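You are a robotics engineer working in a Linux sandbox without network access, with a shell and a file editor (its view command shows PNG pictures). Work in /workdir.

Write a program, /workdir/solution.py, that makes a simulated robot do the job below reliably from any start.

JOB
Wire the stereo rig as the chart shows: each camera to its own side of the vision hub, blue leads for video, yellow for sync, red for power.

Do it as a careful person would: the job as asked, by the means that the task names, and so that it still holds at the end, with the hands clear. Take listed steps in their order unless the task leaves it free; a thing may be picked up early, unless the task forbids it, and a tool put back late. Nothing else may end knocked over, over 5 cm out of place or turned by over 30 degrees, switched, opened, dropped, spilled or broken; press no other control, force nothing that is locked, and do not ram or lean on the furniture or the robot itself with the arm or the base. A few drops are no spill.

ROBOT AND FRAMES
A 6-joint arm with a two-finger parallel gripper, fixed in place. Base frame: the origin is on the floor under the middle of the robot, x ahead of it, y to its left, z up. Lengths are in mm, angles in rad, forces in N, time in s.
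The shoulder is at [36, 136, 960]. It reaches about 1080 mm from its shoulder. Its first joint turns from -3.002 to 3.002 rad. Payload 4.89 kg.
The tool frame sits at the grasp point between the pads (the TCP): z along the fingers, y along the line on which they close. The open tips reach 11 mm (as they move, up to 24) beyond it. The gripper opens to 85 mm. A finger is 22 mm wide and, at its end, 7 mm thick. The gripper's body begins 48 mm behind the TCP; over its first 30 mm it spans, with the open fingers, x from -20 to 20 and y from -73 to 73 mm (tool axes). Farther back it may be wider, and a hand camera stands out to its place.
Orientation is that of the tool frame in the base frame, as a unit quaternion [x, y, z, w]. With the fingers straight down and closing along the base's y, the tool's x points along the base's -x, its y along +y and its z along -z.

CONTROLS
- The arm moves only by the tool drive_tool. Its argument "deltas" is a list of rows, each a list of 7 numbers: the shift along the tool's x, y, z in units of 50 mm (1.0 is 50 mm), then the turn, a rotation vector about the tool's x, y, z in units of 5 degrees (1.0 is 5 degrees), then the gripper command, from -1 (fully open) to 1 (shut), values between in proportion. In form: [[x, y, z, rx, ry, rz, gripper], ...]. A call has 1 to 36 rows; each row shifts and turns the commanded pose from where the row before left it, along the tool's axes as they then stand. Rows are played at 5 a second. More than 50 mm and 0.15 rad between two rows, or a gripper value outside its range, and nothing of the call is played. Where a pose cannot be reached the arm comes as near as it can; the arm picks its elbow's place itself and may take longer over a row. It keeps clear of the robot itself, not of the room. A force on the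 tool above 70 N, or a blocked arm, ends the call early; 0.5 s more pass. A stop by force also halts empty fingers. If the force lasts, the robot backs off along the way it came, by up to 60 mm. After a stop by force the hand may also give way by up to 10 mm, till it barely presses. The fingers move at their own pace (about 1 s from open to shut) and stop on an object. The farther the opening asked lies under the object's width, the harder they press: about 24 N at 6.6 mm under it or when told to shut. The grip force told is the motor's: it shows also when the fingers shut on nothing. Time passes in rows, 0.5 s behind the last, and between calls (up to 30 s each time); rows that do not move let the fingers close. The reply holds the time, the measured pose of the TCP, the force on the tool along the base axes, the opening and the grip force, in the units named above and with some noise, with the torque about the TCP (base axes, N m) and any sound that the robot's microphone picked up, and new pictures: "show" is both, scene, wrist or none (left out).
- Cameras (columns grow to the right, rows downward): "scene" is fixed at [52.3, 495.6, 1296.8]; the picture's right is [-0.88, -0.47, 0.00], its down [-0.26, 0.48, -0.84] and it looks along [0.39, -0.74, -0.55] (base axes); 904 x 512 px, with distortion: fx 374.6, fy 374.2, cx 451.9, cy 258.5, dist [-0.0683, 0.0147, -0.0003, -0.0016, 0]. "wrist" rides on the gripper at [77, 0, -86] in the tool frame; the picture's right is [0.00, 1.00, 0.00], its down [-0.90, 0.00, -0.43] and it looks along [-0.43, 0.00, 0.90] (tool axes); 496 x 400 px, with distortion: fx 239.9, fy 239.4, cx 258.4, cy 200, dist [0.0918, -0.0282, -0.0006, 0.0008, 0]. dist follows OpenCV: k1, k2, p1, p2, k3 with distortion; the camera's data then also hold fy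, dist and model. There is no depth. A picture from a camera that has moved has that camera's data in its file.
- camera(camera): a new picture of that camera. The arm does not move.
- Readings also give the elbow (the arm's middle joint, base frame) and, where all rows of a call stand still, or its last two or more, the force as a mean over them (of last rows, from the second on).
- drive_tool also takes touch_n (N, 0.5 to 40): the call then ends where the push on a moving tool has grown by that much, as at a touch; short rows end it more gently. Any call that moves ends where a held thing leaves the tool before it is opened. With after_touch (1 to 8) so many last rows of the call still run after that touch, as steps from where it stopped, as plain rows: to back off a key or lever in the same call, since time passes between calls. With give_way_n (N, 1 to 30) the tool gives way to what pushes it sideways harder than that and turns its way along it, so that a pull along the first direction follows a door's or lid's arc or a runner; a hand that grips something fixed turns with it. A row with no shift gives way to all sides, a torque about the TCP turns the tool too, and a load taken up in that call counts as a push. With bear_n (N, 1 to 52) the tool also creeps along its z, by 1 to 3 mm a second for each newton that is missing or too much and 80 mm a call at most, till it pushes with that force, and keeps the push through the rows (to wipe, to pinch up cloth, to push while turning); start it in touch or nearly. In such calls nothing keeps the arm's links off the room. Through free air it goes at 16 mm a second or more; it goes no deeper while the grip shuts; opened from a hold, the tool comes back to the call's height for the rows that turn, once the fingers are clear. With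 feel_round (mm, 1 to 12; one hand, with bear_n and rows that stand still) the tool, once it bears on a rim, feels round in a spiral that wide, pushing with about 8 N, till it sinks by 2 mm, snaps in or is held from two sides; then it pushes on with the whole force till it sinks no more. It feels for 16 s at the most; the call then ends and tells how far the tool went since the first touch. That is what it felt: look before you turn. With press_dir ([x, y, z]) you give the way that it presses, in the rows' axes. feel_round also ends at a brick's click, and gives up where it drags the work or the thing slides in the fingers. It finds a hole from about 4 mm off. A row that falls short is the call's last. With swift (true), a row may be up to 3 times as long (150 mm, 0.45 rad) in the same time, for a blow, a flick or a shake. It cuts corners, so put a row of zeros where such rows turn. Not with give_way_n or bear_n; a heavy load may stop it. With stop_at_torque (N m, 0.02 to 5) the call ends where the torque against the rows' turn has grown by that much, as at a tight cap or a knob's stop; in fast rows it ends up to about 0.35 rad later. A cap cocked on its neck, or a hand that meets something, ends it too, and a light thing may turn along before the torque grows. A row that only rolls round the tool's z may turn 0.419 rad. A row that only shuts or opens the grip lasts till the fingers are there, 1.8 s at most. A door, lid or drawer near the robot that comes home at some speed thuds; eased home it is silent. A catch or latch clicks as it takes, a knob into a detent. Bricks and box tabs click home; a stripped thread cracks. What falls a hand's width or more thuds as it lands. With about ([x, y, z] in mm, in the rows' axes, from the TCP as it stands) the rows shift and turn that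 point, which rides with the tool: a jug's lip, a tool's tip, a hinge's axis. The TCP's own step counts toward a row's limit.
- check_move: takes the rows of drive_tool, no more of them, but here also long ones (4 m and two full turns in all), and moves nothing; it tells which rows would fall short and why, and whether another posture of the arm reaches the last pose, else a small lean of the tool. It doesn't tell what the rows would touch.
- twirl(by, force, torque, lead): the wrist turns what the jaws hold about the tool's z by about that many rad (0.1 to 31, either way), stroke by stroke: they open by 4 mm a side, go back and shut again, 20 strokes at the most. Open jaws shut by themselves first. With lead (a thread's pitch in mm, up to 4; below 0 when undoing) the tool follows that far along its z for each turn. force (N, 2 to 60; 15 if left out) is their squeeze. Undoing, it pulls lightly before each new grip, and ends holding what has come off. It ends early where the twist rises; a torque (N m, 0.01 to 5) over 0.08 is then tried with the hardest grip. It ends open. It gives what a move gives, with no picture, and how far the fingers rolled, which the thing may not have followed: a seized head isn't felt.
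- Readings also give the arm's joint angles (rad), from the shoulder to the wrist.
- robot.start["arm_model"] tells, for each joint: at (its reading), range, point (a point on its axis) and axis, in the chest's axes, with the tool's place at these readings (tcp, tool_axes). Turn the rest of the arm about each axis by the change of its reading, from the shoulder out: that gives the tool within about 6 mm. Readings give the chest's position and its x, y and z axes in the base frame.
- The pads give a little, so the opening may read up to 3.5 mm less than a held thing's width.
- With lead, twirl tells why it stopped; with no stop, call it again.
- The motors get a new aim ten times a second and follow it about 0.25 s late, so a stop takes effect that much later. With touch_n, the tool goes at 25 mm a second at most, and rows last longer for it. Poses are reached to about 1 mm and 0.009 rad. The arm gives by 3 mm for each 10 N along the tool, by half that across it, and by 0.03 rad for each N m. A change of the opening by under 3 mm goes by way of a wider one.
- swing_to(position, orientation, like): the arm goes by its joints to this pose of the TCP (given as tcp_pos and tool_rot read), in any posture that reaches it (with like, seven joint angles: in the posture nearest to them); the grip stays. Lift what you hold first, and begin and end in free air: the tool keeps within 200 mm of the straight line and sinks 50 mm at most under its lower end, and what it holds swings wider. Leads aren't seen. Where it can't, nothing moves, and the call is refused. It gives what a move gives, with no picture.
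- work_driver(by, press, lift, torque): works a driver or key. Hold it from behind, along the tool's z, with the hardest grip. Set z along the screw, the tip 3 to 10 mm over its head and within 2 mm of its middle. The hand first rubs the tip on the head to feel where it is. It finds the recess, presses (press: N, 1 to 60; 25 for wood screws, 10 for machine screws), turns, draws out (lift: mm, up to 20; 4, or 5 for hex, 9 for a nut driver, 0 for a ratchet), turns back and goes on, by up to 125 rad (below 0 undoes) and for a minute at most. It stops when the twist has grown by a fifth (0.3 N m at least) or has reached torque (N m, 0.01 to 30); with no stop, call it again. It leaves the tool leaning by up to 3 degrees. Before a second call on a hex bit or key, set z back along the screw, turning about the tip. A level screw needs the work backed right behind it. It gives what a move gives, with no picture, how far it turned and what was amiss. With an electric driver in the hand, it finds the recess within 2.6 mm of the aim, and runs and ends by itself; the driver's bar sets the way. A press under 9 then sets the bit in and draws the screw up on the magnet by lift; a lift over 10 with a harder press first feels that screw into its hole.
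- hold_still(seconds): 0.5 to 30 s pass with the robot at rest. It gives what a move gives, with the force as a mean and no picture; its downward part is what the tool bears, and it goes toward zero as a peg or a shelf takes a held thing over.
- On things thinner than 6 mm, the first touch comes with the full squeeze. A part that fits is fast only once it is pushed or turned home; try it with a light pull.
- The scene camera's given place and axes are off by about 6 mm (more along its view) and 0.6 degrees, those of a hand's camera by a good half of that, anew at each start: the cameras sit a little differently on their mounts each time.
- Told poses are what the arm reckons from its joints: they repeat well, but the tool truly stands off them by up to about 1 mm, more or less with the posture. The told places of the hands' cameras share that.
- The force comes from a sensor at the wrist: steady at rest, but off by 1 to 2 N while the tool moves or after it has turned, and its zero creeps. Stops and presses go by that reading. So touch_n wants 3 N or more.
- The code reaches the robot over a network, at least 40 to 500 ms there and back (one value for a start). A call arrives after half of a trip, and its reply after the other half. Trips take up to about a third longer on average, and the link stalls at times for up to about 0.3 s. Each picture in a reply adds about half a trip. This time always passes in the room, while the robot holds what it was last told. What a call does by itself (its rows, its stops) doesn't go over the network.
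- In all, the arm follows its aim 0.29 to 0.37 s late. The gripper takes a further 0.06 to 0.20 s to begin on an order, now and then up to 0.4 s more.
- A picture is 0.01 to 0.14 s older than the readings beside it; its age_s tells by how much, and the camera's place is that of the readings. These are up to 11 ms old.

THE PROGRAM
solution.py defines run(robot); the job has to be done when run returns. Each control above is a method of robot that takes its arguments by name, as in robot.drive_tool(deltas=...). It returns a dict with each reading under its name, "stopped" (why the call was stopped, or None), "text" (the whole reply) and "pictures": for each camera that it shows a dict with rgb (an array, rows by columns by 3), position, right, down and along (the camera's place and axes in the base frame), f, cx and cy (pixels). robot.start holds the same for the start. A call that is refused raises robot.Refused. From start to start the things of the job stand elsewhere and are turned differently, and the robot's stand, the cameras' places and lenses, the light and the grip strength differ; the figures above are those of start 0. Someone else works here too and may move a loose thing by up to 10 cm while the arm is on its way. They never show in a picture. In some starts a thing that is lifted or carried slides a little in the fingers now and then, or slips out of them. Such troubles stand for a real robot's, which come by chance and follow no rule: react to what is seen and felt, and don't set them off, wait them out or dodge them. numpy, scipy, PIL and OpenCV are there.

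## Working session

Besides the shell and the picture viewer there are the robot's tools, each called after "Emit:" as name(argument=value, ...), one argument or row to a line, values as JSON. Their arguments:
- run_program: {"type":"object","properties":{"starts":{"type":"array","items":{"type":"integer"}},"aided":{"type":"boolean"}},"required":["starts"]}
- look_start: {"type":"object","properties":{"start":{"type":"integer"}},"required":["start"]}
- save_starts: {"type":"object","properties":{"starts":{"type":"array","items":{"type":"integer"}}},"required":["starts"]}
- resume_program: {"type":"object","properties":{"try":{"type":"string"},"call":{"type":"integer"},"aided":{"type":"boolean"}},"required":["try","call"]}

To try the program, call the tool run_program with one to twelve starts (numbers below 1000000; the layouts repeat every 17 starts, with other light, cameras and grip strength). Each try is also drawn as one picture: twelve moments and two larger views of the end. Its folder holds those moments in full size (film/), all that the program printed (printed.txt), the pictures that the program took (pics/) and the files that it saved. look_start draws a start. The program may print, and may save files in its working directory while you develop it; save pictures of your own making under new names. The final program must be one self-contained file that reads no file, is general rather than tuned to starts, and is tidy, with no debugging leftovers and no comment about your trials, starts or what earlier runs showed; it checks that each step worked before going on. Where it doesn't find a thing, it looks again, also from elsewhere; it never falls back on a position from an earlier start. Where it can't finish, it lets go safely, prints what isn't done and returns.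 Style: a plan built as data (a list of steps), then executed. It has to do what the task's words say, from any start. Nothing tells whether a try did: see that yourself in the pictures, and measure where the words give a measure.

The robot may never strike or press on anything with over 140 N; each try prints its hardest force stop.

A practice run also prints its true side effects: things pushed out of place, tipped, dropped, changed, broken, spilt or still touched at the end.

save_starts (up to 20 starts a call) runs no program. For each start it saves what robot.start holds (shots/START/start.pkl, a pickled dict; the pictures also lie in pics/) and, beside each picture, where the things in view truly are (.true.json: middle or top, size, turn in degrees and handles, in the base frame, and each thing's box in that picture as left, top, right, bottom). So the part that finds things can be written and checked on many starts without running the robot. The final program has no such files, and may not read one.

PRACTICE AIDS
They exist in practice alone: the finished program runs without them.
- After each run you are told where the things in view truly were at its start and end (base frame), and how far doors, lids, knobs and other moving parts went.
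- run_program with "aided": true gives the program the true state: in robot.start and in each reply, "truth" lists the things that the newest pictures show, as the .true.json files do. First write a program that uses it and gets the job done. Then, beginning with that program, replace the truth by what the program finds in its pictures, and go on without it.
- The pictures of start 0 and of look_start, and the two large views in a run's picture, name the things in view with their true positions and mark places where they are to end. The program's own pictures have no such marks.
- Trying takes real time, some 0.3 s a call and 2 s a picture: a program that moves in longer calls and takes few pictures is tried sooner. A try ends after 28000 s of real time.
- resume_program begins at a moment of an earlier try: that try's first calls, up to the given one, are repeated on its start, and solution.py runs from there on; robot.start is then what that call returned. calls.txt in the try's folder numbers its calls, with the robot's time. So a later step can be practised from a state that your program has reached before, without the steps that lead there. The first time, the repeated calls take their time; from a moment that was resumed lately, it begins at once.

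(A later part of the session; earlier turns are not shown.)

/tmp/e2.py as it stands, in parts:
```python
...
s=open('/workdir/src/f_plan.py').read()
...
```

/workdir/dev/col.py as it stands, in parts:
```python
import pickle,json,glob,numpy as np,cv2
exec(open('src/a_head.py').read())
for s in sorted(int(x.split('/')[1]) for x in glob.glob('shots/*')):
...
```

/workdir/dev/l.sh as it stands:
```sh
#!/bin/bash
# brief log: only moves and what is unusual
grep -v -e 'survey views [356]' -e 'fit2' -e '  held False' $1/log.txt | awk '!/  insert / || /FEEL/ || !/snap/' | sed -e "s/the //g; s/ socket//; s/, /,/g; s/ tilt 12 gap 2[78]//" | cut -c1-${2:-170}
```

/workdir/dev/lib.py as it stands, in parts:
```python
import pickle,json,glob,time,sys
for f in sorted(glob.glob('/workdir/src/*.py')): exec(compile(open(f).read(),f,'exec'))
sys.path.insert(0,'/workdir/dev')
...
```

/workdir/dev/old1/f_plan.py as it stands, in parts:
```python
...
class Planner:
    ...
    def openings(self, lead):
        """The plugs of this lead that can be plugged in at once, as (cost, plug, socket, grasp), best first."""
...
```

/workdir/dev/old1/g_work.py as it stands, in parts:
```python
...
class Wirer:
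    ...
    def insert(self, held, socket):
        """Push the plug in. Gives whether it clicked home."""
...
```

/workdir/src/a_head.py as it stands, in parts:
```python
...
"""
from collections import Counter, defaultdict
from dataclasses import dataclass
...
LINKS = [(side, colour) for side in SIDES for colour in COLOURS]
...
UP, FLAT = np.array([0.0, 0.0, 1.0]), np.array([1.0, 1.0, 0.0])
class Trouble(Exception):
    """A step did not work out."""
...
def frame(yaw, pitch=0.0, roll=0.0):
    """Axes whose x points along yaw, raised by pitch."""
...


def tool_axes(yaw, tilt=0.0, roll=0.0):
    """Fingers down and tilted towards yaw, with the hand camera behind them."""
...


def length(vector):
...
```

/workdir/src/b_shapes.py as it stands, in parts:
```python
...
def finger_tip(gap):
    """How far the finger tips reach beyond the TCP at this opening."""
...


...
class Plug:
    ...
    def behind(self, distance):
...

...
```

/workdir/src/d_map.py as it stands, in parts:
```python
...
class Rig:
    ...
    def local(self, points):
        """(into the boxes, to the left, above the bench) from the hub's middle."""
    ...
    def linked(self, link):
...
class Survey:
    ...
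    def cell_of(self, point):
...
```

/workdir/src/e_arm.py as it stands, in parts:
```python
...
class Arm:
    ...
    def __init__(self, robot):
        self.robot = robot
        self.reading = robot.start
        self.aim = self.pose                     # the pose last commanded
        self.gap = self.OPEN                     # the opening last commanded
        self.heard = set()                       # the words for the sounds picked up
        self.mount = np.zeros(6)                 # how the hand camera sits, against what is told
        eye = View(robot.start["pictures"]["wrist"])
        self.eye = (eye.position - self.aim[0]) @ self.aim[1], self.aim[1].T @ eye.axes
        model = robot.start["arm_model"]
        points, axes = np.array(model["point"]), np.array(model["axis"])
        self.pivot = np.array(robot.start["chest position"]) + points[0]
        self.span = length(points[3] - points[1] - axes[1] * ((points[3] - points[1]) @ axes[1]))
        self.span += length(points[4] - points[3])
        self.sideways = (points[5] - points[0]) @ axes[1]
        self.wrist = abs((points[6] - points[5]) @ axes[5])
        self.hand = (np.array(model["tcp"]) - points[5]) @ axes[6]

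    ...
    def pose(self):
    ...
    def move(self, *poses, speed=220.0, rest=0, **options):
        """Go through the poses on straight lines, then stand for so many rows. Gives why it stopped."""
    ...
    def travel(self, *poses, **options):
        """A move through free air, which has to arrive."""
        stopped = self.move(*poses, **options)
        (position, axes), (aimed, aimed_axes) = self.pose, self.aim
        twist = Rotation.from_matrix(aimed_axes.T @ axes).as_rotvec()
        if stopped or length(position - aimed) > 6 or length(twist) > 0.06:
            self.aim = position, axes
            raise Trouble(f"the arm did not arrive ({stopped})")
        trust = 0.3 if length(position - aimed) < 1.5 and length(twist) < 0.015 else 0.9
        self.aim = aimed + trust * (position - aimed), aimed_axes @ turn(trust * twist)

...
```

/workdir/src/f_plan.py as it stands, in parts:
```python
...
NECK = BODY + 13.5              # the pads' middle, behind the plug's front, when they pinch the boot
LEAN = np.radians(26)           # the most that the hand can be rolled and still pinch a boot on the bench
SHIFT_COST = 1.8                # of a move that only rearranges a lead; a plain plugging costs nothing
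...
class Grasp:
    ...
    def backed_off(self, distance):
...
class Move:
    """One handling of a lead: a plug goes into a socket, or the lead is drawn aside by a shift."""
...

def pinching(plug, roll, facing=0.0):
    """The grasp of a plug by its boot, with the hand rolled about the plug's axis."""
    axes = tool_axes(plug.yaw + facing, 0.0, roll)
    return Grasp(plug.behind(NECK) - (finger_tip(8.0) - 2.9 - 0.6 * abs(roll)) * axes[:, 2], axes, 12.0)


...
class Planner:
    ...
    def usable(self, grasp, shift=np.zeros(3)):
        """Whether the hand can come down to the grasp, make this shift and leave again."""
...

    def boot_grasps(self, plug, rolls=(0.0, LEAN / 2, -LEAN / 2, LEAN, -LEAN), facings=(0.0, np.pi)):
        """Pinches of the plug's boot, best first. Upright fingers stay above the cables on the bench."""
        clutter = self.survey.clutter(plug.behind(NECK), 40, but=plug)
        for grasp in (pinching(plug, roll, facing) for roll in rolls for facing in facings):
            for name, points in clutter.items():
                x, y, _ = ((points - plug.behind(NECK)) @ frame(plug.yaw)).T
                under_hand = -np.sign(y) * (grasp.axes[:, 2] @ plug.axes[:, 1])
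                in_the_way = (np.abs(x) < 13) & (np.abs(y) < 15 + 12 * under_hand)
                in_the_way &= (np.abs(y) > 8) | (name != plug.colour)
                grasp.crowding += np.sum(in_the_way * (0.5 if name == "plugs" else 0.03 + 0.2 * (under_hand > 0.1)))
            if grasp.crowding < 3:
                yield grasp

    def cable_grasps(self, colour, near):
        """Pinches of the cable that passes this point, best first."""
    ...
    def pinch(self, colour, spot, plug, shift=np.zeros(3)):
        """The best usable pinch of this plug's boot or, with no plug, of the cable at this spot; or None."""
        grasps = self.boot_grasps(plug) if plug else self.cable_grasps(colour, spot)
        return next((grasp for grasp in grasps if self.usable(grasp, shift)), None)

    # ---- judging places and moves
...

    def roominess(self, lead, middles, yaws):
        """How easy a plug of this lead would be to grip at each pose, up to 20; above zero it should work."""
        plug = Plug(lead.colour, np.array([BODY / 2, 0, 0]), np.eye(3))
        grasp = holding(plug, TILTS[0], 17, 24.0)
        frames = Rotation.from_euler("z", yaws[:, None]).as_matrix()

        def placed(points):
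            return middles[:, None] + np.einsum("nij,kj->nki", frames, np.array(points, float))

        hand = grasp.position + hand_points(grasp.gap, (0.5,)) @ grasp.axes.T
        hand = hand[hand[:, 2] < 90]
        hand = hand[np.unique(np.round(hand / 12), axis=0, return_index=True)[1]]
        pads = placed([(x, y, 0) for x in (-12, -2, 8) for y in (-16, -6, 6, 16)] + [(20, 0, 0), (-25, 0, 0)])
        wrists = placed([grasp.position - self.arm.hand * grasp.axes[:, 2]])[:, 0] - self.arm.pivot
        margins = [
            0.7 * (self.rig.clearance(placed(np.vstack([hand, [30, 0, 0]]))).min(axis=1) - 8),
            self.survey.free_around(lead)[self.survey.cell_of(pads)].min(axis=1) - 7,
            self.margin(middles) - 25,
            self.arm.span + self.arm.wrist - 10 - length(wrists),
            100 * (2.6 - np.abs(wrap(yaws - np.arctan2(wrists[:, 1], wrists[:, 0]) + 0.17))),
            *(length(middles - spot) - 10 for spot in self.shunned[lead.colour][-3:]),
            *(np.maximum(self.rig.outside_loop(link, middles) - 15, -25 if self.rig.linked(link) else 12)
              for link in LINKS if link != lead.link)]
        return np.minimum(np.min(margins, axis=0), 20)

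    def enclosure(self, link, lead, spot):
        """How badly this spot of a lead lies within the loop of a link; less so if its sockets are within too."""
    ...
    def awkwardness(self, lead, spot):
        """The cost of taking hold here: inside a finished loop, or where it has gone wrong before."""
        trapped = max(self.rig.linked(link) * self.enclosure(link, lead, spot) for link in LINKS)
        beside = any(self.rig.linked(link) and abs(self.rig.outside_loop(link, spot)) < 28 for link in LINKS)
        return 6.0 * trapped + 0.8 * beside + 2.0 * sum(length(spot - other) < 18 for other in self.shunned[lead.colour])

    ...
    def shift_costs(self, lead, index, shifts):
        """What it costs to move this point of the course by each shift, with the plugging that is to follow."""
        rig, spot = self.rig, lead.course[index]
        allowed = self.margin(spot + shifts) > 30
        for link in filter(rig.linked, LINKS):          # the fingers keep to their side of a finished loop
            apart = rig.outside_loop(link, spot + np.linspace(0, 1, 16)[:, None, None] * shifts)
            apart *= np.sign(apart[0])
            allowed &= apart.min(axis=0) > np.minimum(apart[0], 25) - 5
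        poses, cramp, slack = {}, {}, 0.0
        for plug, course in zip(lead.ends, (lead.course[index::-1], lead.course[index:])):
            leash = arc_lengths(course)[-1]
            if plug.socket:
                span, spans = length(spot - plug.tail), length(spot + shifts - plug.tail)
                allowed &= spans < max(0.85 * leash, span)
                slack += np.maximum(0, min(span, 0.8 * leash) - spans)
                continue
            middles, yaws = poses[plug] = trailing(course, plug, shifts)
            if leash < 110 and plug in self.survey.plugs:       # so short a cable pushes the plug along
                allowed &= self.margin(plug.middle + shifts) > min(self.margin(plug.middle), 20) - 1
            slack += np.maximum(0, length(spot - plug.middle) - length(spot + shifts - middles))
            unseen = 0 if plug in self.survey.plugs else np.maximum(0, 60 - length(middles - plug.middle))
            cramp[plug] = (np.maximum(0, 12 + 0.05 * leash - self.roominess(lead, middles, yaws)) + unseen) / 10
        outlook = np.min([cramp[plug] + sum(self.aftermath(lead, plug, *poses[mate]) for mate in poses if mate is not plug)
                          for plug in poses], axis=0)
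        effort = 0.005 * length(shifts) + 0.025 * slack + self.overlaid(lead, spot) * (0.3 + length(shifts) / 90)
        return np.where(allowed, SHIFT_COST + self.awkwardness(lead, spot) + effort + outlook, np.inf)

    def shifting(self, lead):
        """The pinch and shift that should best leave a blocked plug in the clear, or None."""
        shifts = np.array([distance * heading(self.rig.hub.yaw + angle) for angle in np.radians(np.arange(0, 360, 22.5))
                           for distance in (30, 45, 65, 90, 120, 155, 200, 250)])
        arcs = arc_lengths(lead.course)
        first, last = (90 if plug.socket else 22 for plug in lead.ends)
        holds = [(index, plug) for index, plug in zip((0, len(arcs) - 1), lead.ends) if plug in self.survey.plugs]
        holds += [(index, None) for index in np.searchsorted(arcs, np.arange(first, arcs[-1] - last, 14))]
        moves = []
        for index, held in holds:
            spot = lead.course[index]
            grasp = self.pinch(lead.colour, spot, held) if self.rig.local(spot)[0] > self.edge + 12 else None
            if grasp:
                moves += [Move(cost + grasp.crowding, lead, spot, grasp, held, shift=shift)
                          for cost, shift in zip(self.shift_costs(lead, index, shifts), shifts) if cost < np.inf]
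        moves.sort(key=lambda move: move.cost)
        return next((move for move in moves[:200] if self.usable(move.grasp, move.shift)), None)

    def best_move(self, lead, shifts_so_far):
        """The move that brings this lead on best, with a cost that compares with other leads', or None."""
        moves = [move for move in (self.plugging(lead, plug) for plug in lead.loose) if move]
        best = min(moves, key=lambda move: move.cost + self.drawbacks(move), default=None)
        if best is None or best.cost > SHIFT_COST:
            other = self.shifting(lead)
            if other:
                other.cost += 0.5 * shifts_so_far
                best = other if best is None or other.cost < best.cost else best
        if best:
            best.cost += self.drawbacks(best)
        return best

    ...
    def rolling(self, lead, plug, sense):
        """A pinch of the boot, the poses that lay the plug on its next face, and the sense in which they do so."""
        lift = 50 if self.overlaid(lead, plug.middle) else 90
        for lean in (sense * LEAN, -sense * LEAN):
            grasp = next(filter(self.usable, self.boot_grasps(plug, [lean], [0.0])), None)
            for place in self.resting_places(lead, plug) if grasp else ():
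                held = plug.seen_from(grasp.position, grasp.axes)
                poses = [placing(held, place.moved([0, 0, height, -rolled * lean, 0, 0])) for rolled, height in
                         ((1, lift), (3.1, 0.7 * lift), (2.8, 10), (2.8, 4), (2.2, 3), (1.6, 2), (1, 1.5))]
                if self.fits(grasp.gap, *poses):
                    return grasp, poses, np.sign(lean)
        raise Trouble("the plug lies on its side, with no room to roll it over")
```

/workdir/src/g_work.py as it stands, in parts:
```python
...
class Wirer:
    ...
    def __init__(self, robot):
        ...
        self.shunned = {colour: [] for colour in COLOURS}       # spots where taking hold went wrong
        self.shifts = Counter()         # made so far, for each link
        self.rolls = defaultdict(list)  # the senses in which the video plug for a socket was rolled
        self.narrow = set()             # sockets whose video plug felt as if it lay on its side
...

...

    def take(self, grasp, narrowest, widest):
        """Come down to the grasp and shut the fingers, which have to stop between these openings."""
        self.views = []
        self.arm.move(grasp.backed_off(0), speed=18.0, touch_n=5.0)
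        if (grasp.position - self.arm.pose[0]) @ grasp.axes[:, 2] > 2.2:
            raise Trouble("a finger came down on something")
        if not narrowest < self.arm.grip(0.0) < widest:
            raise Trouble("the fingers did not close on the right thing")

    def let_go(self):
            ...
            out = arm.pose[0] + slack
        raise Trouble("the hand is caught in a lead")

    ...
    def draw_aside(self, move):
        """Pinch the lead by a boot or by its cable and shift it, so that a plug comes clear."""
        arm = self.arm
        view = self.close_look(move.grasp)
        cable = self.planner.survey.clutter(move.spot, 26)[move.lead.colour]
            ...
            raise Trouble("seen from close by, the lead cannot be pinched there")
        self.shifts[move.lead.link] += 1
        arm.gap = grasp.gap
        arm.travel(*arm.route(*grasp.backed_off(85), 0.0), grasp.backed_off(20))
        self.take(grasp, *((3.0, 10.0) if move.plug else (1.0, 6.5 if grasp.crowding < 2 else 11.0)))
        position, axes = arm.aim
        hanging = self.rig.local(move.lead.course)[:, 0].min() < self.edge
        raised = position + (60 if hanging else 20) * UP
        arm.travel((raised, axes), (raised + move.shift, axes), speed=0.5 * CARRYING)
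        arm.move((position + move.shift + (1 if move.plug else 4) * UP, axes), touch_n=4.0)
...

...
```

View /workdir/dev/o.png

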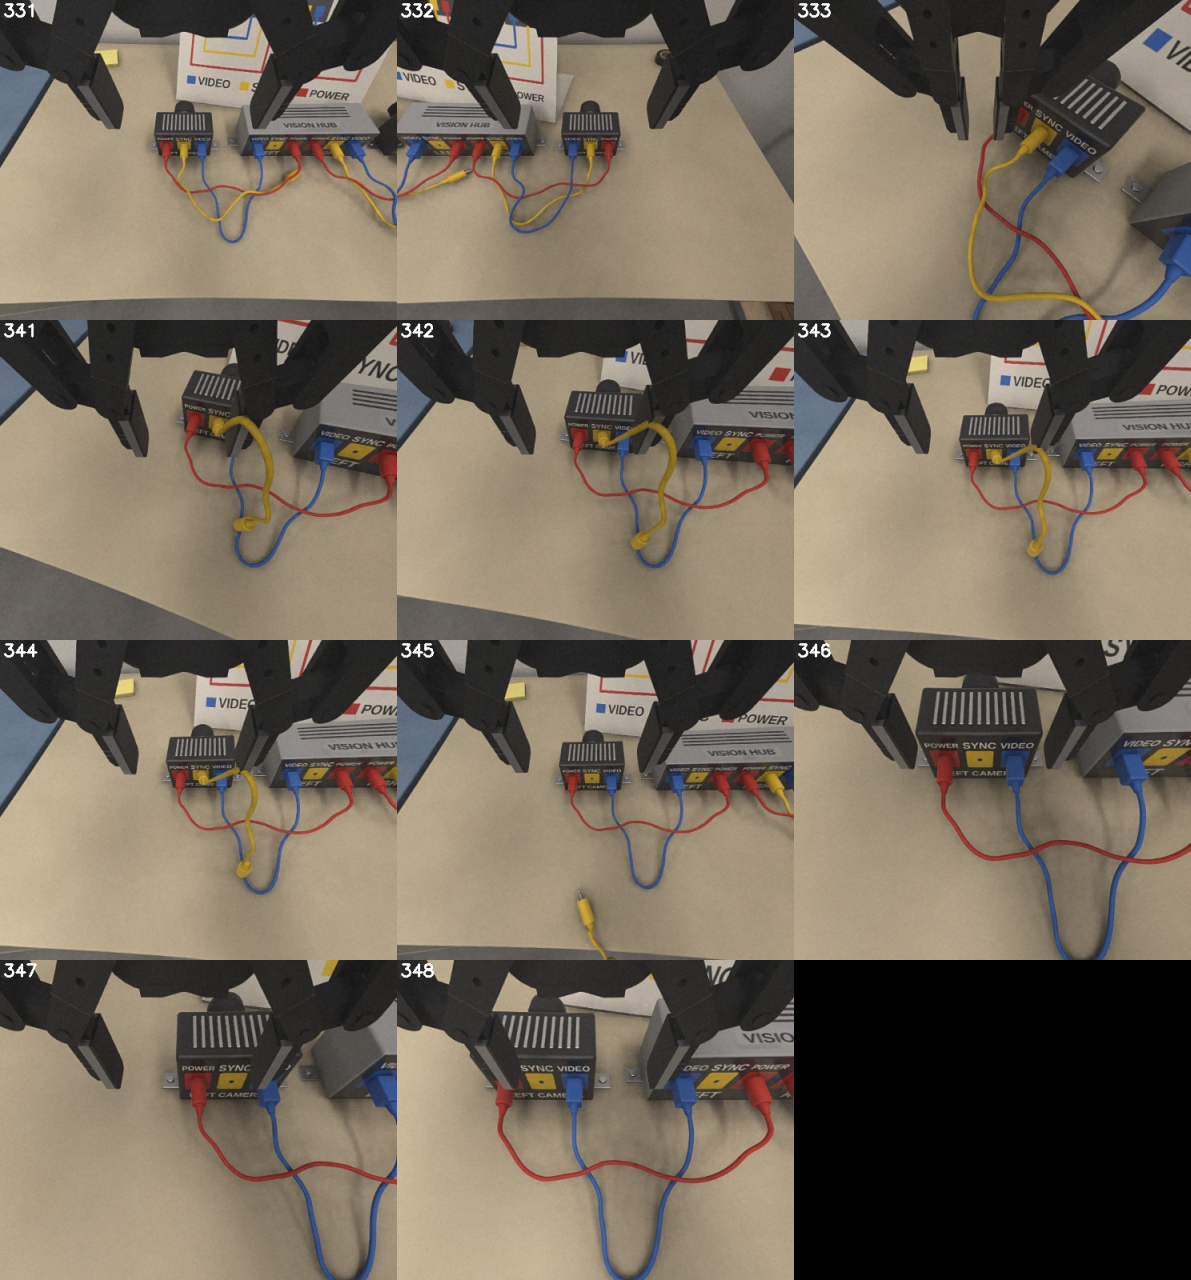

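```bash
cd /workdir && dev/l.sh runs/019_start35 130 | grep -v "PUT DOWN\|TROUBLE connect arm" | sed -n '18,62p'; python3 dev/sv.py runs/019_start35 280-400 1 3
```

```text
[155 388s] PLUG 0.2 r[-157,28,8]@100 -> hub's right red mate r[-26,-272,8]@-73
[162 405s]   INJECT 15 16
[166 414s] PLUG -0.4 r[-67,29,8]@58 -> hub's right red mate r[-29,-273,8]@-53
[180 445s] PLUG 1.4 r[-140,82,8]@-86 -> hub's left red mate r[-150,425,8]@92
[190 477s]   insert  [-7.6,-0.8,0.2]!F2 FEEL[-0.1,-0.6,1.9]!F-1snap [-0.1,-0.5,1.6]F-9 [0.0,-0.6,1.5]F-13
[194 487s] SHIFT 0.2 left cable at [-163.  232.] by [28. 11.] lean 0 r[-164,281,8]@88 r[-13,20,41]@0
[204 513s] PLUG -1.9 r[-140,291,8]@92 -> left camera's red mate r[-13,20,41]@0
[211 527s]   INJECT 2 15
[215 537s] PLUG -1.8 r[-155,277,8]@91 -> left camera's red tilt 12 gap 22 mate r[-13,20,41]@0
[229 568s] PLUG 2.0 y[-214,18,8]@-96 -> hub's left yellow mate y[-178,354,8]@84
[242 598s] PLUG -1.7 y[-181,311,8]@98 -> left camera's yellow mate y[-13,55,41]@0
[249 613s]   INJECT 3 15
[253 623s] SHIFT 0.3 left boot at [-171.  276.] by [-21. -21.] lean 0 y[-172,303,8]@93 y[-13,55,41]@0
[263 648s] PLUG -1.5 y[-194,282,8]@94 -> left camera's yellow mate y[-13,55,41]@0
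[277 679s] SHIFT 6.6 right cable at [ -85. -142.] by [-30.   0.] lean 0 r[-31,-274,8]@-54 r[-13,-20,41]@0
[287 702s] SHIFT 3.3 right cable at [-120.  -64.] by [11. 28.] lean 0 r[-42,-262,8]@-47 r[-13,-20,41]@0
[297 724s] SHIFT 7.6 right cable at [-106. -130.] by [30. -0.] lean 0 r[-71,-241,8]@-60 r[-13,-20,41]@0
[307 748s] SHIFT 7.9 right cable at [ -88. -134.] by [30. -0.] lean 0 r[-65,-250,8]@-72 r[-13,-20,41]@0
[317 772s] SHIFT 8.2 right cable at [ -80. -142.] by [30. -0.] lean 0 r[-58,-258,8]@-72 r[-13,-20,41]@0
[327 796s] SHIFT 8.6 right cable at [ -72. -146.] by [28. 11.] lean 0 r[-50,-262,8]@-73 r[-13,-20,41]@0
[337 821s] SHIFT 9.2 right cable at [ -74. -144.] by [30. -0.] lean 0 r[-45,-257,8]@-69 r[-13,-20,41]@0
[347 845s] SHIFT 9.6 right cable at [ -64. -162.] by [-28.  11.] lean 0 r[-37,-262,8]@-70 r[-13,-20,41]@0
[357 869s] SHIFT 10.4 right cable at [ -92. -138.] by [28. 11.] lean 0 r[-53,-247,8]@-57 r[-13,-20,41]@0
[367 894s] SHIFT 10.8 right cable at [ -80. -136.] by [30. -0.] lean 0 r[-47,-248,8]@-65 r[-13,-20,41]@0
[377 918s] SHIFT 11.1 right cable at [ -70. -156.] by [28. 11.] lean 0 r[-37,-255,8]@-67 r[-13,-20,41]@0
[387 942s] SHIFT 11.9 right cable at [ -64. -156.] by [28. 11.] lean 0 r[-27,-252,8]@-63 r[-13,-20,41]@0
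[397 967s] SHIFT 12.9 right cable at [ -60. -156.] by [21. 21.] lean 0 r[-17,-250,8]@-62 r[-13,-20,41]@0
[407 992s] SHIFT 13.5 right cable at [ -64. -148.] by [28. 11.] lean 0 r[-17,-242,8]@-59 r[-13,-20,41]@0
[417 1016s]   survey views 2 plugs 0 of 1 leads [('right','red')]
[420 1024s] SHIFT 14.3 right cable at [ -60. -152.] by [28. 11.] lean 0 r[-13,-244,8]@-58 r[-13,-20,41]@0
[430 1049s]   survey views 2 plugs 0 of 1 leads [('right','red')]
[433 1057s] SHIFT 14.7 right cable at [ -56. -166.] by [21. 21.] lean 0 r[-12,-244,8]@-60 r[-13,-20,41]@0
[443 1082s] SHIFT 14.8 right cable at [ -66. -150.] by [28. 11.] lean 0 r[-19,-243,8]@-58 r[-13,-20,41]@0
[453 1106s] SHIFT 15.6 right cable at [ -61. -152.] by [28. 11.] lean 0 r[-16,-244,8]@-59 r[-13,-20,41]@0
[463 1130s] SHIFT 16.1 right cable at [ -60. -168.] by [21. 21.] lean 0 r[-13,-246,8]@-58 r[-13,-20,41]@0
[473 1155s] SHIFT 16.2 right cable at [ -66. -150.] by [28. 11.] lean 0 r[-21,-244,8]@-59 r[-13,-20,41]@0
[483 1180s] SHIFT 17.0 right cable at [ -60. -166.] by [21. 21.] lean 0 r[-17,-246,8]@-61 r[-13,-20,41]@0
[493 1204s] SHIFT 17.2 right cable at [ -68. -150.] by [28. 11.] lean 0 r[-21,-242,8]@-58 r[-13,-20,41]@0
[503 1229s] SHIFT 18.0 right cable at [ -62. -152.] by [28. 11.] lean 0 r[-16,-244,8]@-58 r[-13,-20,41]@0
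[513 1253s]   survey views 2 plugs 0 of 1 leads [('right','red')]
[516 1263s] SHIFT 18.6 right cable at [ -58. -168.] by [21. 21.] lean 0 r[-13,-246,8]@-57 r[-13,-20,41]@0
[526 1287s] SHIFT 18.9 right cable at [ -64. -150.] by [28. 11.] lean 0 r[-18,-243,8]@-58 r[-13,-20,41]@0
[536 1312s] SHIFT 19.6 right cable at [ -61. -152.] by [28. 11.] lean 0 r[-14,-245,8]@-57 r[-13,-20,41]@0
[546 1336s]   survey views 2 plugs 0 of 1 leads [('right','red')]
[549 1346s] SHIFT 20.2 right cable at [ -57. -150.] by [28. 11.] lean 0 r[-15,-242,8]@-60 r[-13,-20,41]@0
```

View /workdir/dev/o.png

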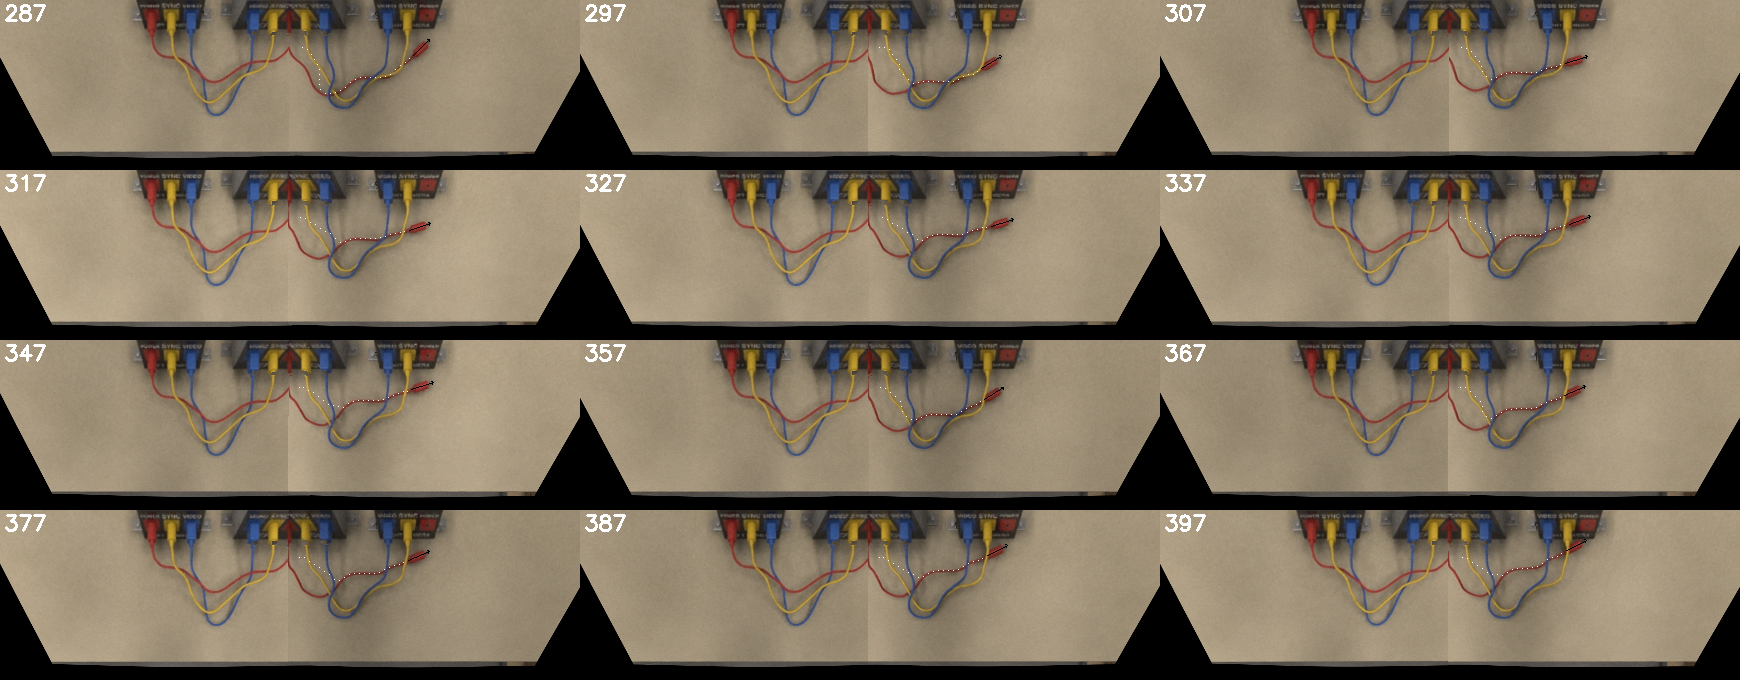

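```bash
cd /workdir && dev/l.sh runs/019_start35 130 | grep -v "PUT DOWN\|TROUBLE connect arm" | sed -n '2,17p'; echo; dev/l.sh runs/019_start30 130 | grep -v "PUT DOWN\|TROUBLE connect arm\|seen" | sed -n '2,60p'; python3 dev/sv.py runs/019_start30 215-330 1 3
```

```text
[11 29s] PLUG 0.9 b[-19,333,8]@83 -> left camera's blue tilt 12 gap 23 mate b[-55,-4,8]@-94
[25 62s] SHIFT -2.5 left cable at [-88.  48.] by [-28.  11.] lean 0 b[-57,-6,8]@-71 b[-13,200,41]@-0
[35 88s] PLUG 1.2 b[-75,11,8]@-56 -> hub's left blue mate b[-13,200,41]@-0
[42 104s]   INJECT 6 11
[46 112s] PLUG -1.3 b[-61,35,8]@-42 -> hub's left blue tilt 12 gap 23 mate b[-13,200,41]@-0
[55 140s]   insert  [-11.4,-1.2,-0.7]!F1 FEEL[-5.4,-1.0,-0.6]!F-1 [-1.4,-0.8,-0.2]F-14snap
[59 151s] PLUG 1.4 y[-135,-30,8]@90 -> hub's right yellow mate y[-137,-368,8]@-90
[73 183s] PLUG 1.2 y[-145,-318,8]@-87 -> right camera's yellow mate y[-13,-55,41]@0
[80 201s]   INJECT 8 14
[84 210s] PLUG 1.1 y[-118,-286,8]@-75 -> right camera's yellow mate y[-13,-55,41]@0
[97 242s] PLUG 2.0 b[-217,-59,8]@96 -> hub's right blue mate b[-182,-395,8]@-84
[111 276s] PLUG 1.2 b[-184,-343,8]@-98 -> right camera's blue mate b[-13,-90,41]@0
[118 294s]   INJECT 11 15
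[122 303s] SHIFT 0.4 right cable at [-168.  -98.] by [21. 21.] lean 0 b[-74,-246,8]@-28 b[-13,-90,41]@0
[132 329s] PLUG 2.1 b[-112,-245,8]@-58 -> right camera's blue mate b[-13,-90,41]@0
[145 360s] SHIFT 2.2 right boot at [-43.  46.] by [-111.  -46.] lean 13 r[-45,73,8]@92 r[-32,-266,8]@-87

[11 29s] SHIFT 1.6 right cable at [ -30. -136.] by [-143.   59.] lean 0 b[-103,-408,8]@-105 b[-18,-79,8]@76
[21 60s] PLUG -0.7 r[-20,-355,8]@-82 -> right camera's red mate r[-70,-18,7]@94
[28 80s]   INJECT 7 13
[33 91s] PLUG -0.4 r[-60,-340,8]@-72 -> right camera's red mate r[-68,-14,8]@73
[48 127s] PLUG -1.5 r[-70,-13,8]@66 -> hub's right red mate r[-13,-270,41]@-0
[61 161s] SHIFT 1.1 left boot at [-34.  44.] by [-83. -34.] lean 26 b[-76,353,8]@98 b[-30,17,8]@-82
[68 178s]   INJECT 5 8
[72 190s] PLUG 0.4 b[-72,0,8]@-88 -> hub's left blue mate b[-74,341,8]@89
[86 225s] PLUG 3.3 y[-136,21,8]@77 -> hub's right yellow mate y[-118,-311,8]@-75
[99 258s] SHIFT 1.1 right boot at [-129. -284.] by [-28.  11.] lean 0 y[-121,-310,8]@-74 y[-13,-55,41]@0
[109 285s] PLUG -1.2 y[-150,-298,8]@-77 -> right camera's yellow mate y[-13,-55,41]@0
[116 302s]   INJECT 10 13
[120 311s] PLUG 2.1 b[-155,-16,8]@85 -> hub's right blue mate b[-96,-355,8]@-78
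[121 316s]   ROLL
[131 344s] PLUG 1.8 b[-205,-75,8]@117 -> hub's right blue mate b[-96,-369,8]@-98
[140 377s]   insert  [-12.8,1.0,0.0]!F-1 FEEL[-6.1,1.7,1.4]!F-0 [-1.8,1.6,2.0]F-17snap
[144 387s] PLUG 1.6 b[-114,-366,8]@-86 -> right camera's blue mate b[-13,-90,41]@0
[151 406s]   INJECT 13 14
[155 415s] SHIFT 2.4 right cable at [-134. -218.] by [-60.  25.] lean 0 b[-45,-233,8]@-14 b[-13,-90,41]@0
[165 441s] PLUG 4.8 y[-168,57,8]@-90 -> hub's left yellow mate y[-166,395,8]@90
[179 475s] PLUG 6.1 b[-99,-207,8]@-7 -> right camera's blue mate b[-13,-90,41]@0
[191 503s] SHIFT 3.3 right cable at [-146.  -94.] by [11. 28.] lean 0 y[-54,-248,8]@-42 y[-13,-55,41]@0
[201 529s] SHIFT 2.9 right cable at [-143.  -82.] by [ 0. 30.] lean 0 y[-63,-233,8]@-61 y[-13,-55,41]@0
[211 554s] SHIFT 3.3 right cable at [-128.  -80.] by [-11.  28.] lean 0 y[-62,-208,8]@-61 y[-13,-55,41]@0
[221 580s]   survey views 2 plugs 5 of 5 leads [('left','blue'),('left','yellow'),('right','yellow'),('left','red')]
[224 588s] SHIFT 1.6 right cable at [-128.  -90.] by [-46. 111.] lean 0 y[-59,-183,8]@-46 y[-13,-55,41]@0
[231 604s]   INJECT 2 11
[235 615s] SHIFT 4.3 right cable at [-138.  -70.] by [-11.  28.] lean 0 y[-57,-185,8]@-45 y[-13,-55,41]@0
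[245 641s]   survey views 2 plugs 5 of 5 leads [('left','blue'),('left','yellow'),('right','yellow'),('left','red')]
[248 650s] SHIFT 6.3 left cable at [-104.  188.] by [-60. -25.] lean 0 r[-99,466,8]@90 r[-104,128,8]@-91
[258 679s]   survey views 2 plugs 5 of 5 leads [('left','blue'),('left','yellow'),('right','yellow'),('left','red')]
[261 687s] PLUG -1.3 b[-111,308,8]@54 -> left camera's blue tilt 12 gap 23 mate b[-13,90,41]@0
[275 719s]   survey views 2 plugs 4 of 4 leads [('left','yellow'),('right','yellow'),('left','red')]
[278 727s] SHIFT 0.4 left boot at [-179.  256.] by [-21. -21.] lean 0 y[-177,282,8]@83 y[-13,55,41]@0
[288 754s]   survey views 2 plugs 4 of 4 leads [('left','yellow'),('right','yellow'),('left','red')]
[291 762s] PLUG -1.5 y[-197,261,8]@85 -> left camera's yellow mate y[-13,55,41]@0
[297 775s]   heard thud
[298 778s]   INJECT 3 14
[302 788s]   survey views 2 plugs 4 of 4 leads [('left','yellow'),('right','yellow'),('left','red')]
[305 796s] PLUG 0.5 y[-208,269,8]@96 -> left camera's yellow mate y[-13,55,41]@0
[319 831s]   survey views 2 plugs 3 of 3 leads [('right','yellow'),('left','red')]
[322 839s] PLUG 2.3 r[-161,105,8]@-87 -> hub's left red mate r[-100,439,8]@78
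[337 873s]   survey views 2 plugs 2 of 2 leads [('right','yellow'),('left','red')]
[340 881s] PLUG -1.9 r[-139,292,8]@87 -> left camera's red mate r[-13,20,41]@0
[347 898s]   INJECT 11 14
[351 906s]   survey views 2 plugs 2 of 2 leads [('right','yellow'),('left','red')]
[354 915s] SHIFT -1.2 left boot at [-77. 252.] by [-45.   0.] lean 13 r[-65,275,8]@61 r[-13,20,41]@0
[364 944s]   survey views 2 plugs 2 of 2 leads [('right','yellow'),('left','red')]
[367 952s] PLUG -1.8 r[-111,275,8]@66 -> left camera's red mate r[-13,20,41]@0
[380 982s]   survey views 2 plugs 1 of 1 leads [('right','yellow')]
[386 1000s]   TROUBLE next_link no lead was found that could be taken hold of gap 85.2
[388 1006s]   survey views 2 plugs 1 of 1 leads [('right','yellow')]
[391 1014s] SHIFT 23.9 right cable at [-97. 112.] by [60. 25.] lean 0 y[-128,195,3]@110 y[-13,-55,41]@0
[393 1020s] SHIFT 18.8 right cable at [-128.  179.] by [ -0. -65.] lean 0 y[-158,249,3]@113 y[-13,-55,41]@0
[394 1025s]   survey views 7 plugs 1 of 1 leads [('right','yellow')]
[396 1029s]   TROUBLE take a finger came down on something gap 17.6
[399 1039s]   survey views 2 plugs 1 of 1 leads [('right','yellow')]
[405 1057s]   TROUBLE next_link no lead was found that could be taken hold of gap 85.2
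[407 1063s]   survey views 2 plugs 1 of 1 leads [('right','yellow')]
```

View /workdir/dev/o.png

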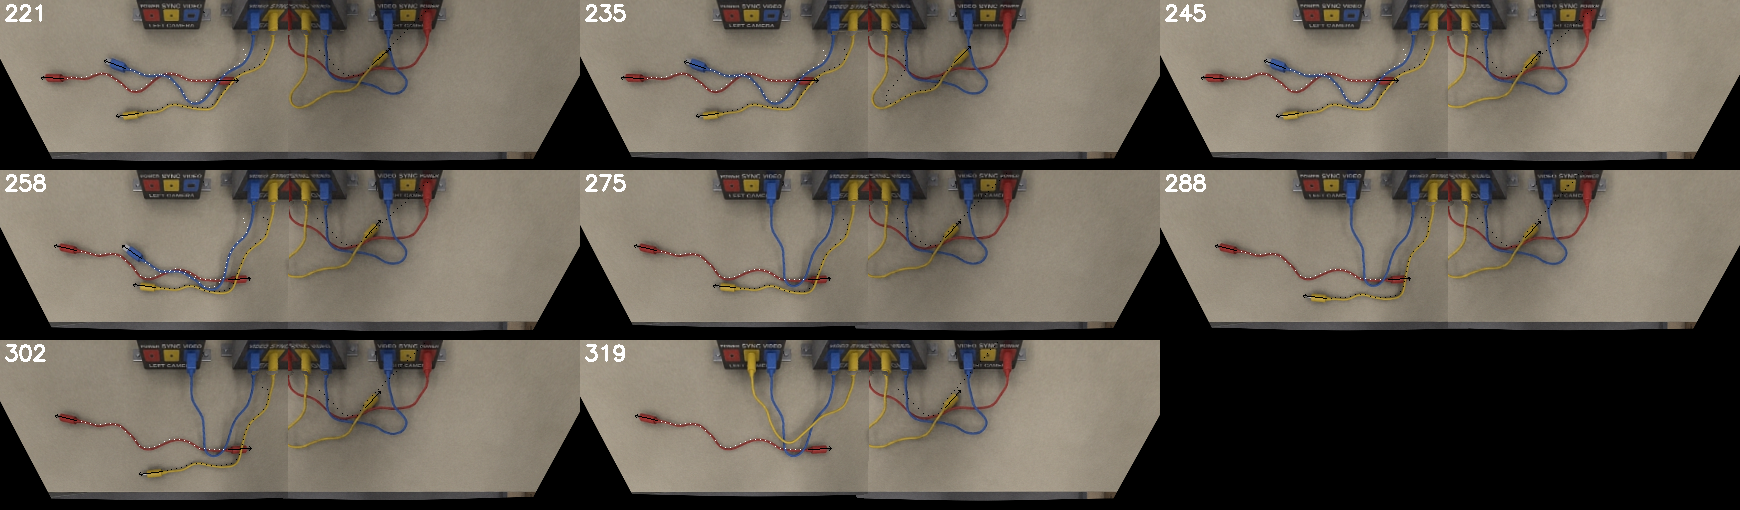

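```bash
cd /workdir && rm -rf dev/old3 && cp -r src dev/old3 && cat dev/sub.py dev/t26.py dev/lib.py && cat > /tmp/e4.py <<'EOF'
import sys; sys.path.insert(0,'/workdir/dev')
def sub(f,a,b):
    p='/workdir/src/'+f; s=open(p).read(); assert s.count(a)==1,(f,a,s.count(a)); open(p,'w').write(s.replace(a,b))
# arm: guarded travel after having met something
sub('e_arm.py','''        self.mount = np.zeros(6) ''','''        self.wary = False                        # set while the hand may be caught in something
        self.mount = np.zeros(6) ''')
sub('e_arm.py','''        """A move through free air, which has to arrive."""
        stopped = self.move(*poses, **options)
''','''        """A move through free air, which has to arrive. After one that was stopped, it feels its way."""
        stopped = self.move(*poses, **({"touch_n": 12.0} if self.wary else {}) | options)
        self.wary = bool(self.reading["stopped"])
''')
sub('g_work.py','''        raise Trouble("the hand is caught in a lead")''','''        arm.wary = True
        raise Trouble("the hand is caught in a lead")''')
# tolerant pinch
sub('g_work.py','''    def take(self, grasp, narrowest, widest):
        """Come down to the grasp and shut the fingers, which have to stop between these openings."""
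        self.views = []
        self.arm.move(grasp.backed_off(0), speed=18.0, touch_n=5.0)
        if (grasp.position - self.arm.pose[0]) @ grasp.axes[:, 2] > 2.2:
            raise Trouble("a finger came down on something")
''','''    def take(self, grasp, narrowest, widest, leeway=0.0):
        """Come down to the grasp, or within the leeway, and shut the fingers to between these openings."""
        self.views = []
        self.arm.move(grasp.backed_off(0), speed=18.0, touch_n=5.0)
        short = (grasp.position - self.arm.pose[0]) @ grasp.axes[:, 2]
        if short > 2.2 + leeway:
            raise Trouble("a finger came down on something")
        if short > 2.2:
            self.arm.move(grasp.backed_off(short + 1.0))
''')
sub('g_work.py','''        self.shifts[move.lead.link] += 1
''','''        self.shifts[move.lead.link].append(move)
''')
sub('g_work.py','''        self.take(grasp, *((3.0, 10.0) if move.plug else (1.0, 6.5 if grasp.crowding < 2 else 11.0)))
        position, axes = arm.aim
        hanging = self.rig.local(move.lead.course)[:, 0].min() < self.edge
        raised = position + (60 if hanging else 20) * UP
''','''        self.take(grasp, 1.0, grasp.gap - 2.0 if move.plug else 6.5 if grasp.crowding < 2 else 11.0, leeway=7.0)
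        position, axes = arm.aim
        hanging = self.rig.local(move.lead.course)[:, 0].min() < self.edge
        raised = position + (60 if hanging or on_top else 20) * UP
''')
sub('g_work.py','''        """Pinch the lead by a boot or by its cable and shift it, so that a plug comes clear."""
        arm = self.arm
''','''        """Pinch the lead by one end of a plug or by its cable and shift it, so that a plug comes clear."""
        arm, on_top = self.arm, self.planner.surmounted(move.lead)
''')
sub('g_work.py','''        self.shifts = Counter()         # made so far, for each link
''','''        self.shifts = defaultdict(list) # the moves that drew a lead aside, for each link
''')
sub('a_head.py','import Counter, defaultdict','import defaultdict')
# planner
sub('f_plan.py','''LEAN = np''','''NOSE = -13.0                    # the same when they pinch the pin
LEAN = np''')
sub('f_plan.py','''def pinching(plug, roll, facing=0.0):
    """The grasp of a plug by its boot, with the hand rolled about the plug's axis."""
    axes = tool_axes(plug.yaw + facing, 0.0, roll)
    return Grasp(plug.behind(NECK) - (finger_tip(8.0) - 2.9 - 0.6 * abs(roll)) * axes[:, 2], axes, 12.0)
''','''def pinching(plug, grip, roll, facing):
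    """The grasp of a plug by its boot or its pin, with the hand rolled about the plug's axis."""
    axes = tool_axes(plug.yaw + facing, 0.0, roll)
    return Grasp(plug.behind(grip) - (finger_tip(8.0) - 2.9 - 0.6 * abs(roll)) * axes[:, 2], axes, 12.0)
''')
sub('f_plan.py','''    def boot_grasps(self, plug, rolls=(0.0, LEAN / 2, -LEAN / 2, LEAN, -LEAN), facings=(0.0, np.pi)):
        """Pinches of the plug's boot, best first. Upright fingers stay above the cables on the bench."""
        clutter = self.survey.clutter(plug.behind(NECK), 40, but=plug)
        for grasp in (pinching(plug, roll, facing) for roll in rolls for facing in facings):
            for name, points in clutter.items():
                x, y, _ = ((points - plug.behind(NECK)) @ frame(plug.yaw)).T
''','''    def end_grasps(self, plug, grip, rolls=(0.0, LEAN / 2, -LEAN / 2, LEAN, -LEAN), facings=(0.0, np.pi)):
        """Pinches of the plug's boot or pin, best first. Upright fingers stay above the cables on the bench."""
        clutter = self.survey.clutter(plug.behind(grip), 40, but=plug)
        for grasp in (pinching(plug, grip, roll, facing) for roll in rolls for facing in facings):
            grasp.crowding = 1.0 * (grip == NOSE)
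            for name, points in clutter.items():
                x, y, _ = ((points - plug.behind(grip)) @ frame(plug.yaw)).T
''')
sub('f_plan.py','''        """The best usable pinch of this plug's boot or, with no plug, of the cable at this spot; or None."""
        grasps = self.boot_grasps(plug) if plug else self.cable_grasps(colour, spot)
        return next((grasp for grasp in grasps if self.usable(grasp, shift)), None)
''','''        """The best usable pinch of this plug or, with no plug, of the cable at this spot; or None."""
        grips = [NECK] if colour == "blue" else [NECK, NOSE]
        kinds = [self.end_grasps(plug, grip) for grip in grips] if plug else [self.cable_grasps(colour, spot)]
        return next((grasp for grasps in kinds for grasp in grasps if self.usable(grasp, shift)), None)
''')
sub('f_plan.py','self.boot_grasps(plug, [lean], [0.0])','self.end_grasps(plug, NECK, [lean], [0.0])')
sub('f_plan.py','''    def roominess(self, lead''','''    def surmounted(self, lead):
        """The finished loops that a plug of this lead can be lifted out of, as its cable isn't under them."""
        best, cells = self.survey.best, self.survey.cell_of(lead.course)
        return [(side, colour) for side, colour in filter(self.rig.linked, LINKS)
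                if any(self.enclosure((side, colour), lead, plug.middle) for plug in lead.loose)
                and colour != lead.colour and (best[colour][cells] - best[lead.colour][cells]).max() < 0.2]

    def barriers(self, lead):
        """The finished loops that this lead must not be taken across."""
        return set(filter(self.rig.linked, LINKS)).difference(self.surmounted(lead))

    def roominess(self, lead''')
sub('f_plan.py','''        margins = [
''','''        barriers = self.barriers(lead)
        margins = [
''')
sub('f_plan.py','-25 if self.rig.linked(link) else 12)','-25 if link in barriers else 12)')
sub('f_plan.py','''        trapped = max(self.rig.linked(link) * self.enclosure(link, lead, spot) for link in LINKS)
''','''        trapped = max((self.enclosure(link, lead, spot) for link in self.barriers(lead)), default=0.0)
''')
sub('f_plan.py','''        for link in filter(rig.linked, LINKS):          # the''','''        for link in self.barriers(lead):                # the''')
sub('f_plan.py','''        poses, cramp, slack = {}, {}, 0.0
''','''        poses, cramp, slack, effort = {}, {}, 0.0, 0.005 * length(shifts)
''')
sub('f_plan.py','''                slack += np.maximum(0, min(span, 0.8 * leash) - spans)
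''','''                slack += np.maximum(0, min(span, 0.8 * leash) - spans)
                effort += max(0.0, 135 - leash) / 12            # near a socket the cable is off the bench
''')
sub('f_plan.py','''        effort = 0.005 * length(shifts) + 0.025 * slack''','''        effort += 0.025 * slack''')
sub('f_plan.py','''    def shifting(self, lead):
        """The pinch and shift that should best leave a blocked plug in the clear, or None."""
''','''    def shifting(self, lead, earlier):
        """The pinch and shift, unlike the earlier ones, that should best leave a plug in the clear; or None."""
''')
sub('f_plan.py','''            if grasp:
                moves += [Move(cost + grasp.crowding, lead, spot, grasp, held, shift=shift)
                          for cost, shift in zip(self.shift_costs(lead, index, shifts), shifts) if cost < np.inf]
''','''            if grasp:
                repeats = sum(length(shifts - move.shift) < 30 for move in earlier if length(spot - move.spot) < 50)
                costs = self.shift_costs(lead, index, shifts) + grasp.crowding + 0.5 * (len(earlier) + repeats ** 2)
                moves += [Move(cost, lead, spot, grasp, held, shift=shift)
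                          for cost, shift in zip(costs, shifts) if cost < np.inf]
''')
sub('f_plan.py','''            other = self.shifting(lead)
            if other:
                other.cost += 0.5 * shifts_so_far
                best = other if best is None or other.cost < best.cost else best
''','''            best = min(filter(None, (best, self.shifting(lead, earlier_shifts))), key=lambda move: move.cost, default=None)
''')
sub('f_plan.py','def best_move(self, lead, shifts_so_far)','def best_move(self, lead, earlier_shifts)')
EOF
python3 /tmp/e4.py && dev/build.sh; python3 --version
```

```text
import glob
def sub(a,b):
    hits=[f for f in glob.glob('/workdir/src/*.py') if a in open(f).read()]
    assert len(hits)==1 and open(hits[0]).read().count(a)==1,(hits,a)
    s=open(hits[0]).read(); open(hits[0],'w').write(s.replace(a,b))
def between(a,z,b):
    hits=[f for f in glob.glob('/workdir/src/*.py') if a in open(f).read()]
    assert len(hits)==1 and open(hits[0]).read().count(a)==1,(hits,a)
    s=open(hits[0]).read(); i=s.index(a); j=s.index(z,i+len(a)) if z else len(s); open(hits[0],'w').write(s[:i]+b+s[j:])
# python3 dev/t26.py run:call,call ... : moves the present planner would choose
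__name__='x'; exec(open('/workdir/dev/sv.py').read()); exec(open('/workdir/dev/wrap.py').read())
for a in sys.argv[1:]:
    r,cs=a.split(':'); w,C,S=load('runs/'+r)
    for c in map(int,cs.split(',')):
        t=time.time(); sv=restore(w,C,[e for e in S if e[1]==c][-1]); M=[w.planner.best_move(l,0) for l in sv.leads]; print(r,c,'%.1f'%(time.time()-t))
        for m in sorted(filter(None,M),key=lambda m:m.cost)[:4]: print('  ',_mv(w,m).replace('the ','').replace(' socket','').replace(', ',',').replace(' tilt 12',''))
import pickle,json,glob,time,sys
for f in sorted(glob.glob('/workdir/src/*.py')): exec(compile(open(f).read(),f,'exec'))
sys.path.insert(0,'/workdir/dev')
from m import mont
def things(r):
    t=r.get('truth',[]); return t['things'] if isinstance(t,dict) else t
def true_plugs(T):
    out=[]
    for t in T:
        if 'plug' in t['name']:
            c=t['name'].split()[0]; y=np.radians(t['yaw']+90)
            out.append(Plug(c,np.array(t['centre'])+heading(y)*((38-PIN[c])/2),frame(y)))
    return out
def draw(sv,views,sc=2):
    im=np.zeros(sv.zone.shape+(3,),np.float32); best=np.full(sv.zone.shape,np.inf)
    cells=cv2.resize(sv.cells,None,fx=sc,fy=sc);im=np.zeros(cells.shape,np.float32); best=np.full(cells.shape[:2],np.inf)
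    for v in views:
        rd=v.sampler(cells); s=cells-v.position; sl=length(s[...,:2])/-s[...,2]-s[...,2]/400+10*(rd(v.hidden,1.)>.5)+100*(rd(v.hidden*0,1.)>0); b=sl<best; best[b]=sl[b]; im[b]=rd(v.rgb)[b]
    im=np.ascontiguousarray(np.clip(im[::-1,::-1,::-1],0,255).astype(np.uint8)); H,W=im.shape[:2]
    def px(p):
        l=sv.rig.local(p); return (int(W-1-(l[1]+660+1)/2*sc),int(H-1-(l[0]+430+1)/2*sc))
    for p in sv.plugs: cv2.arrowedLine(im,px(p.behind(30)),px(p.behind(-15)),(0,0,0),1)
    for l in sv.leads:
        for q in l.course[::5]: cv2.circle(im,px(q),sc//2,(255,255,255) if l.colour!='yellow' else (0,0,0),-1)
    return im,px
Python 3.13.15
```

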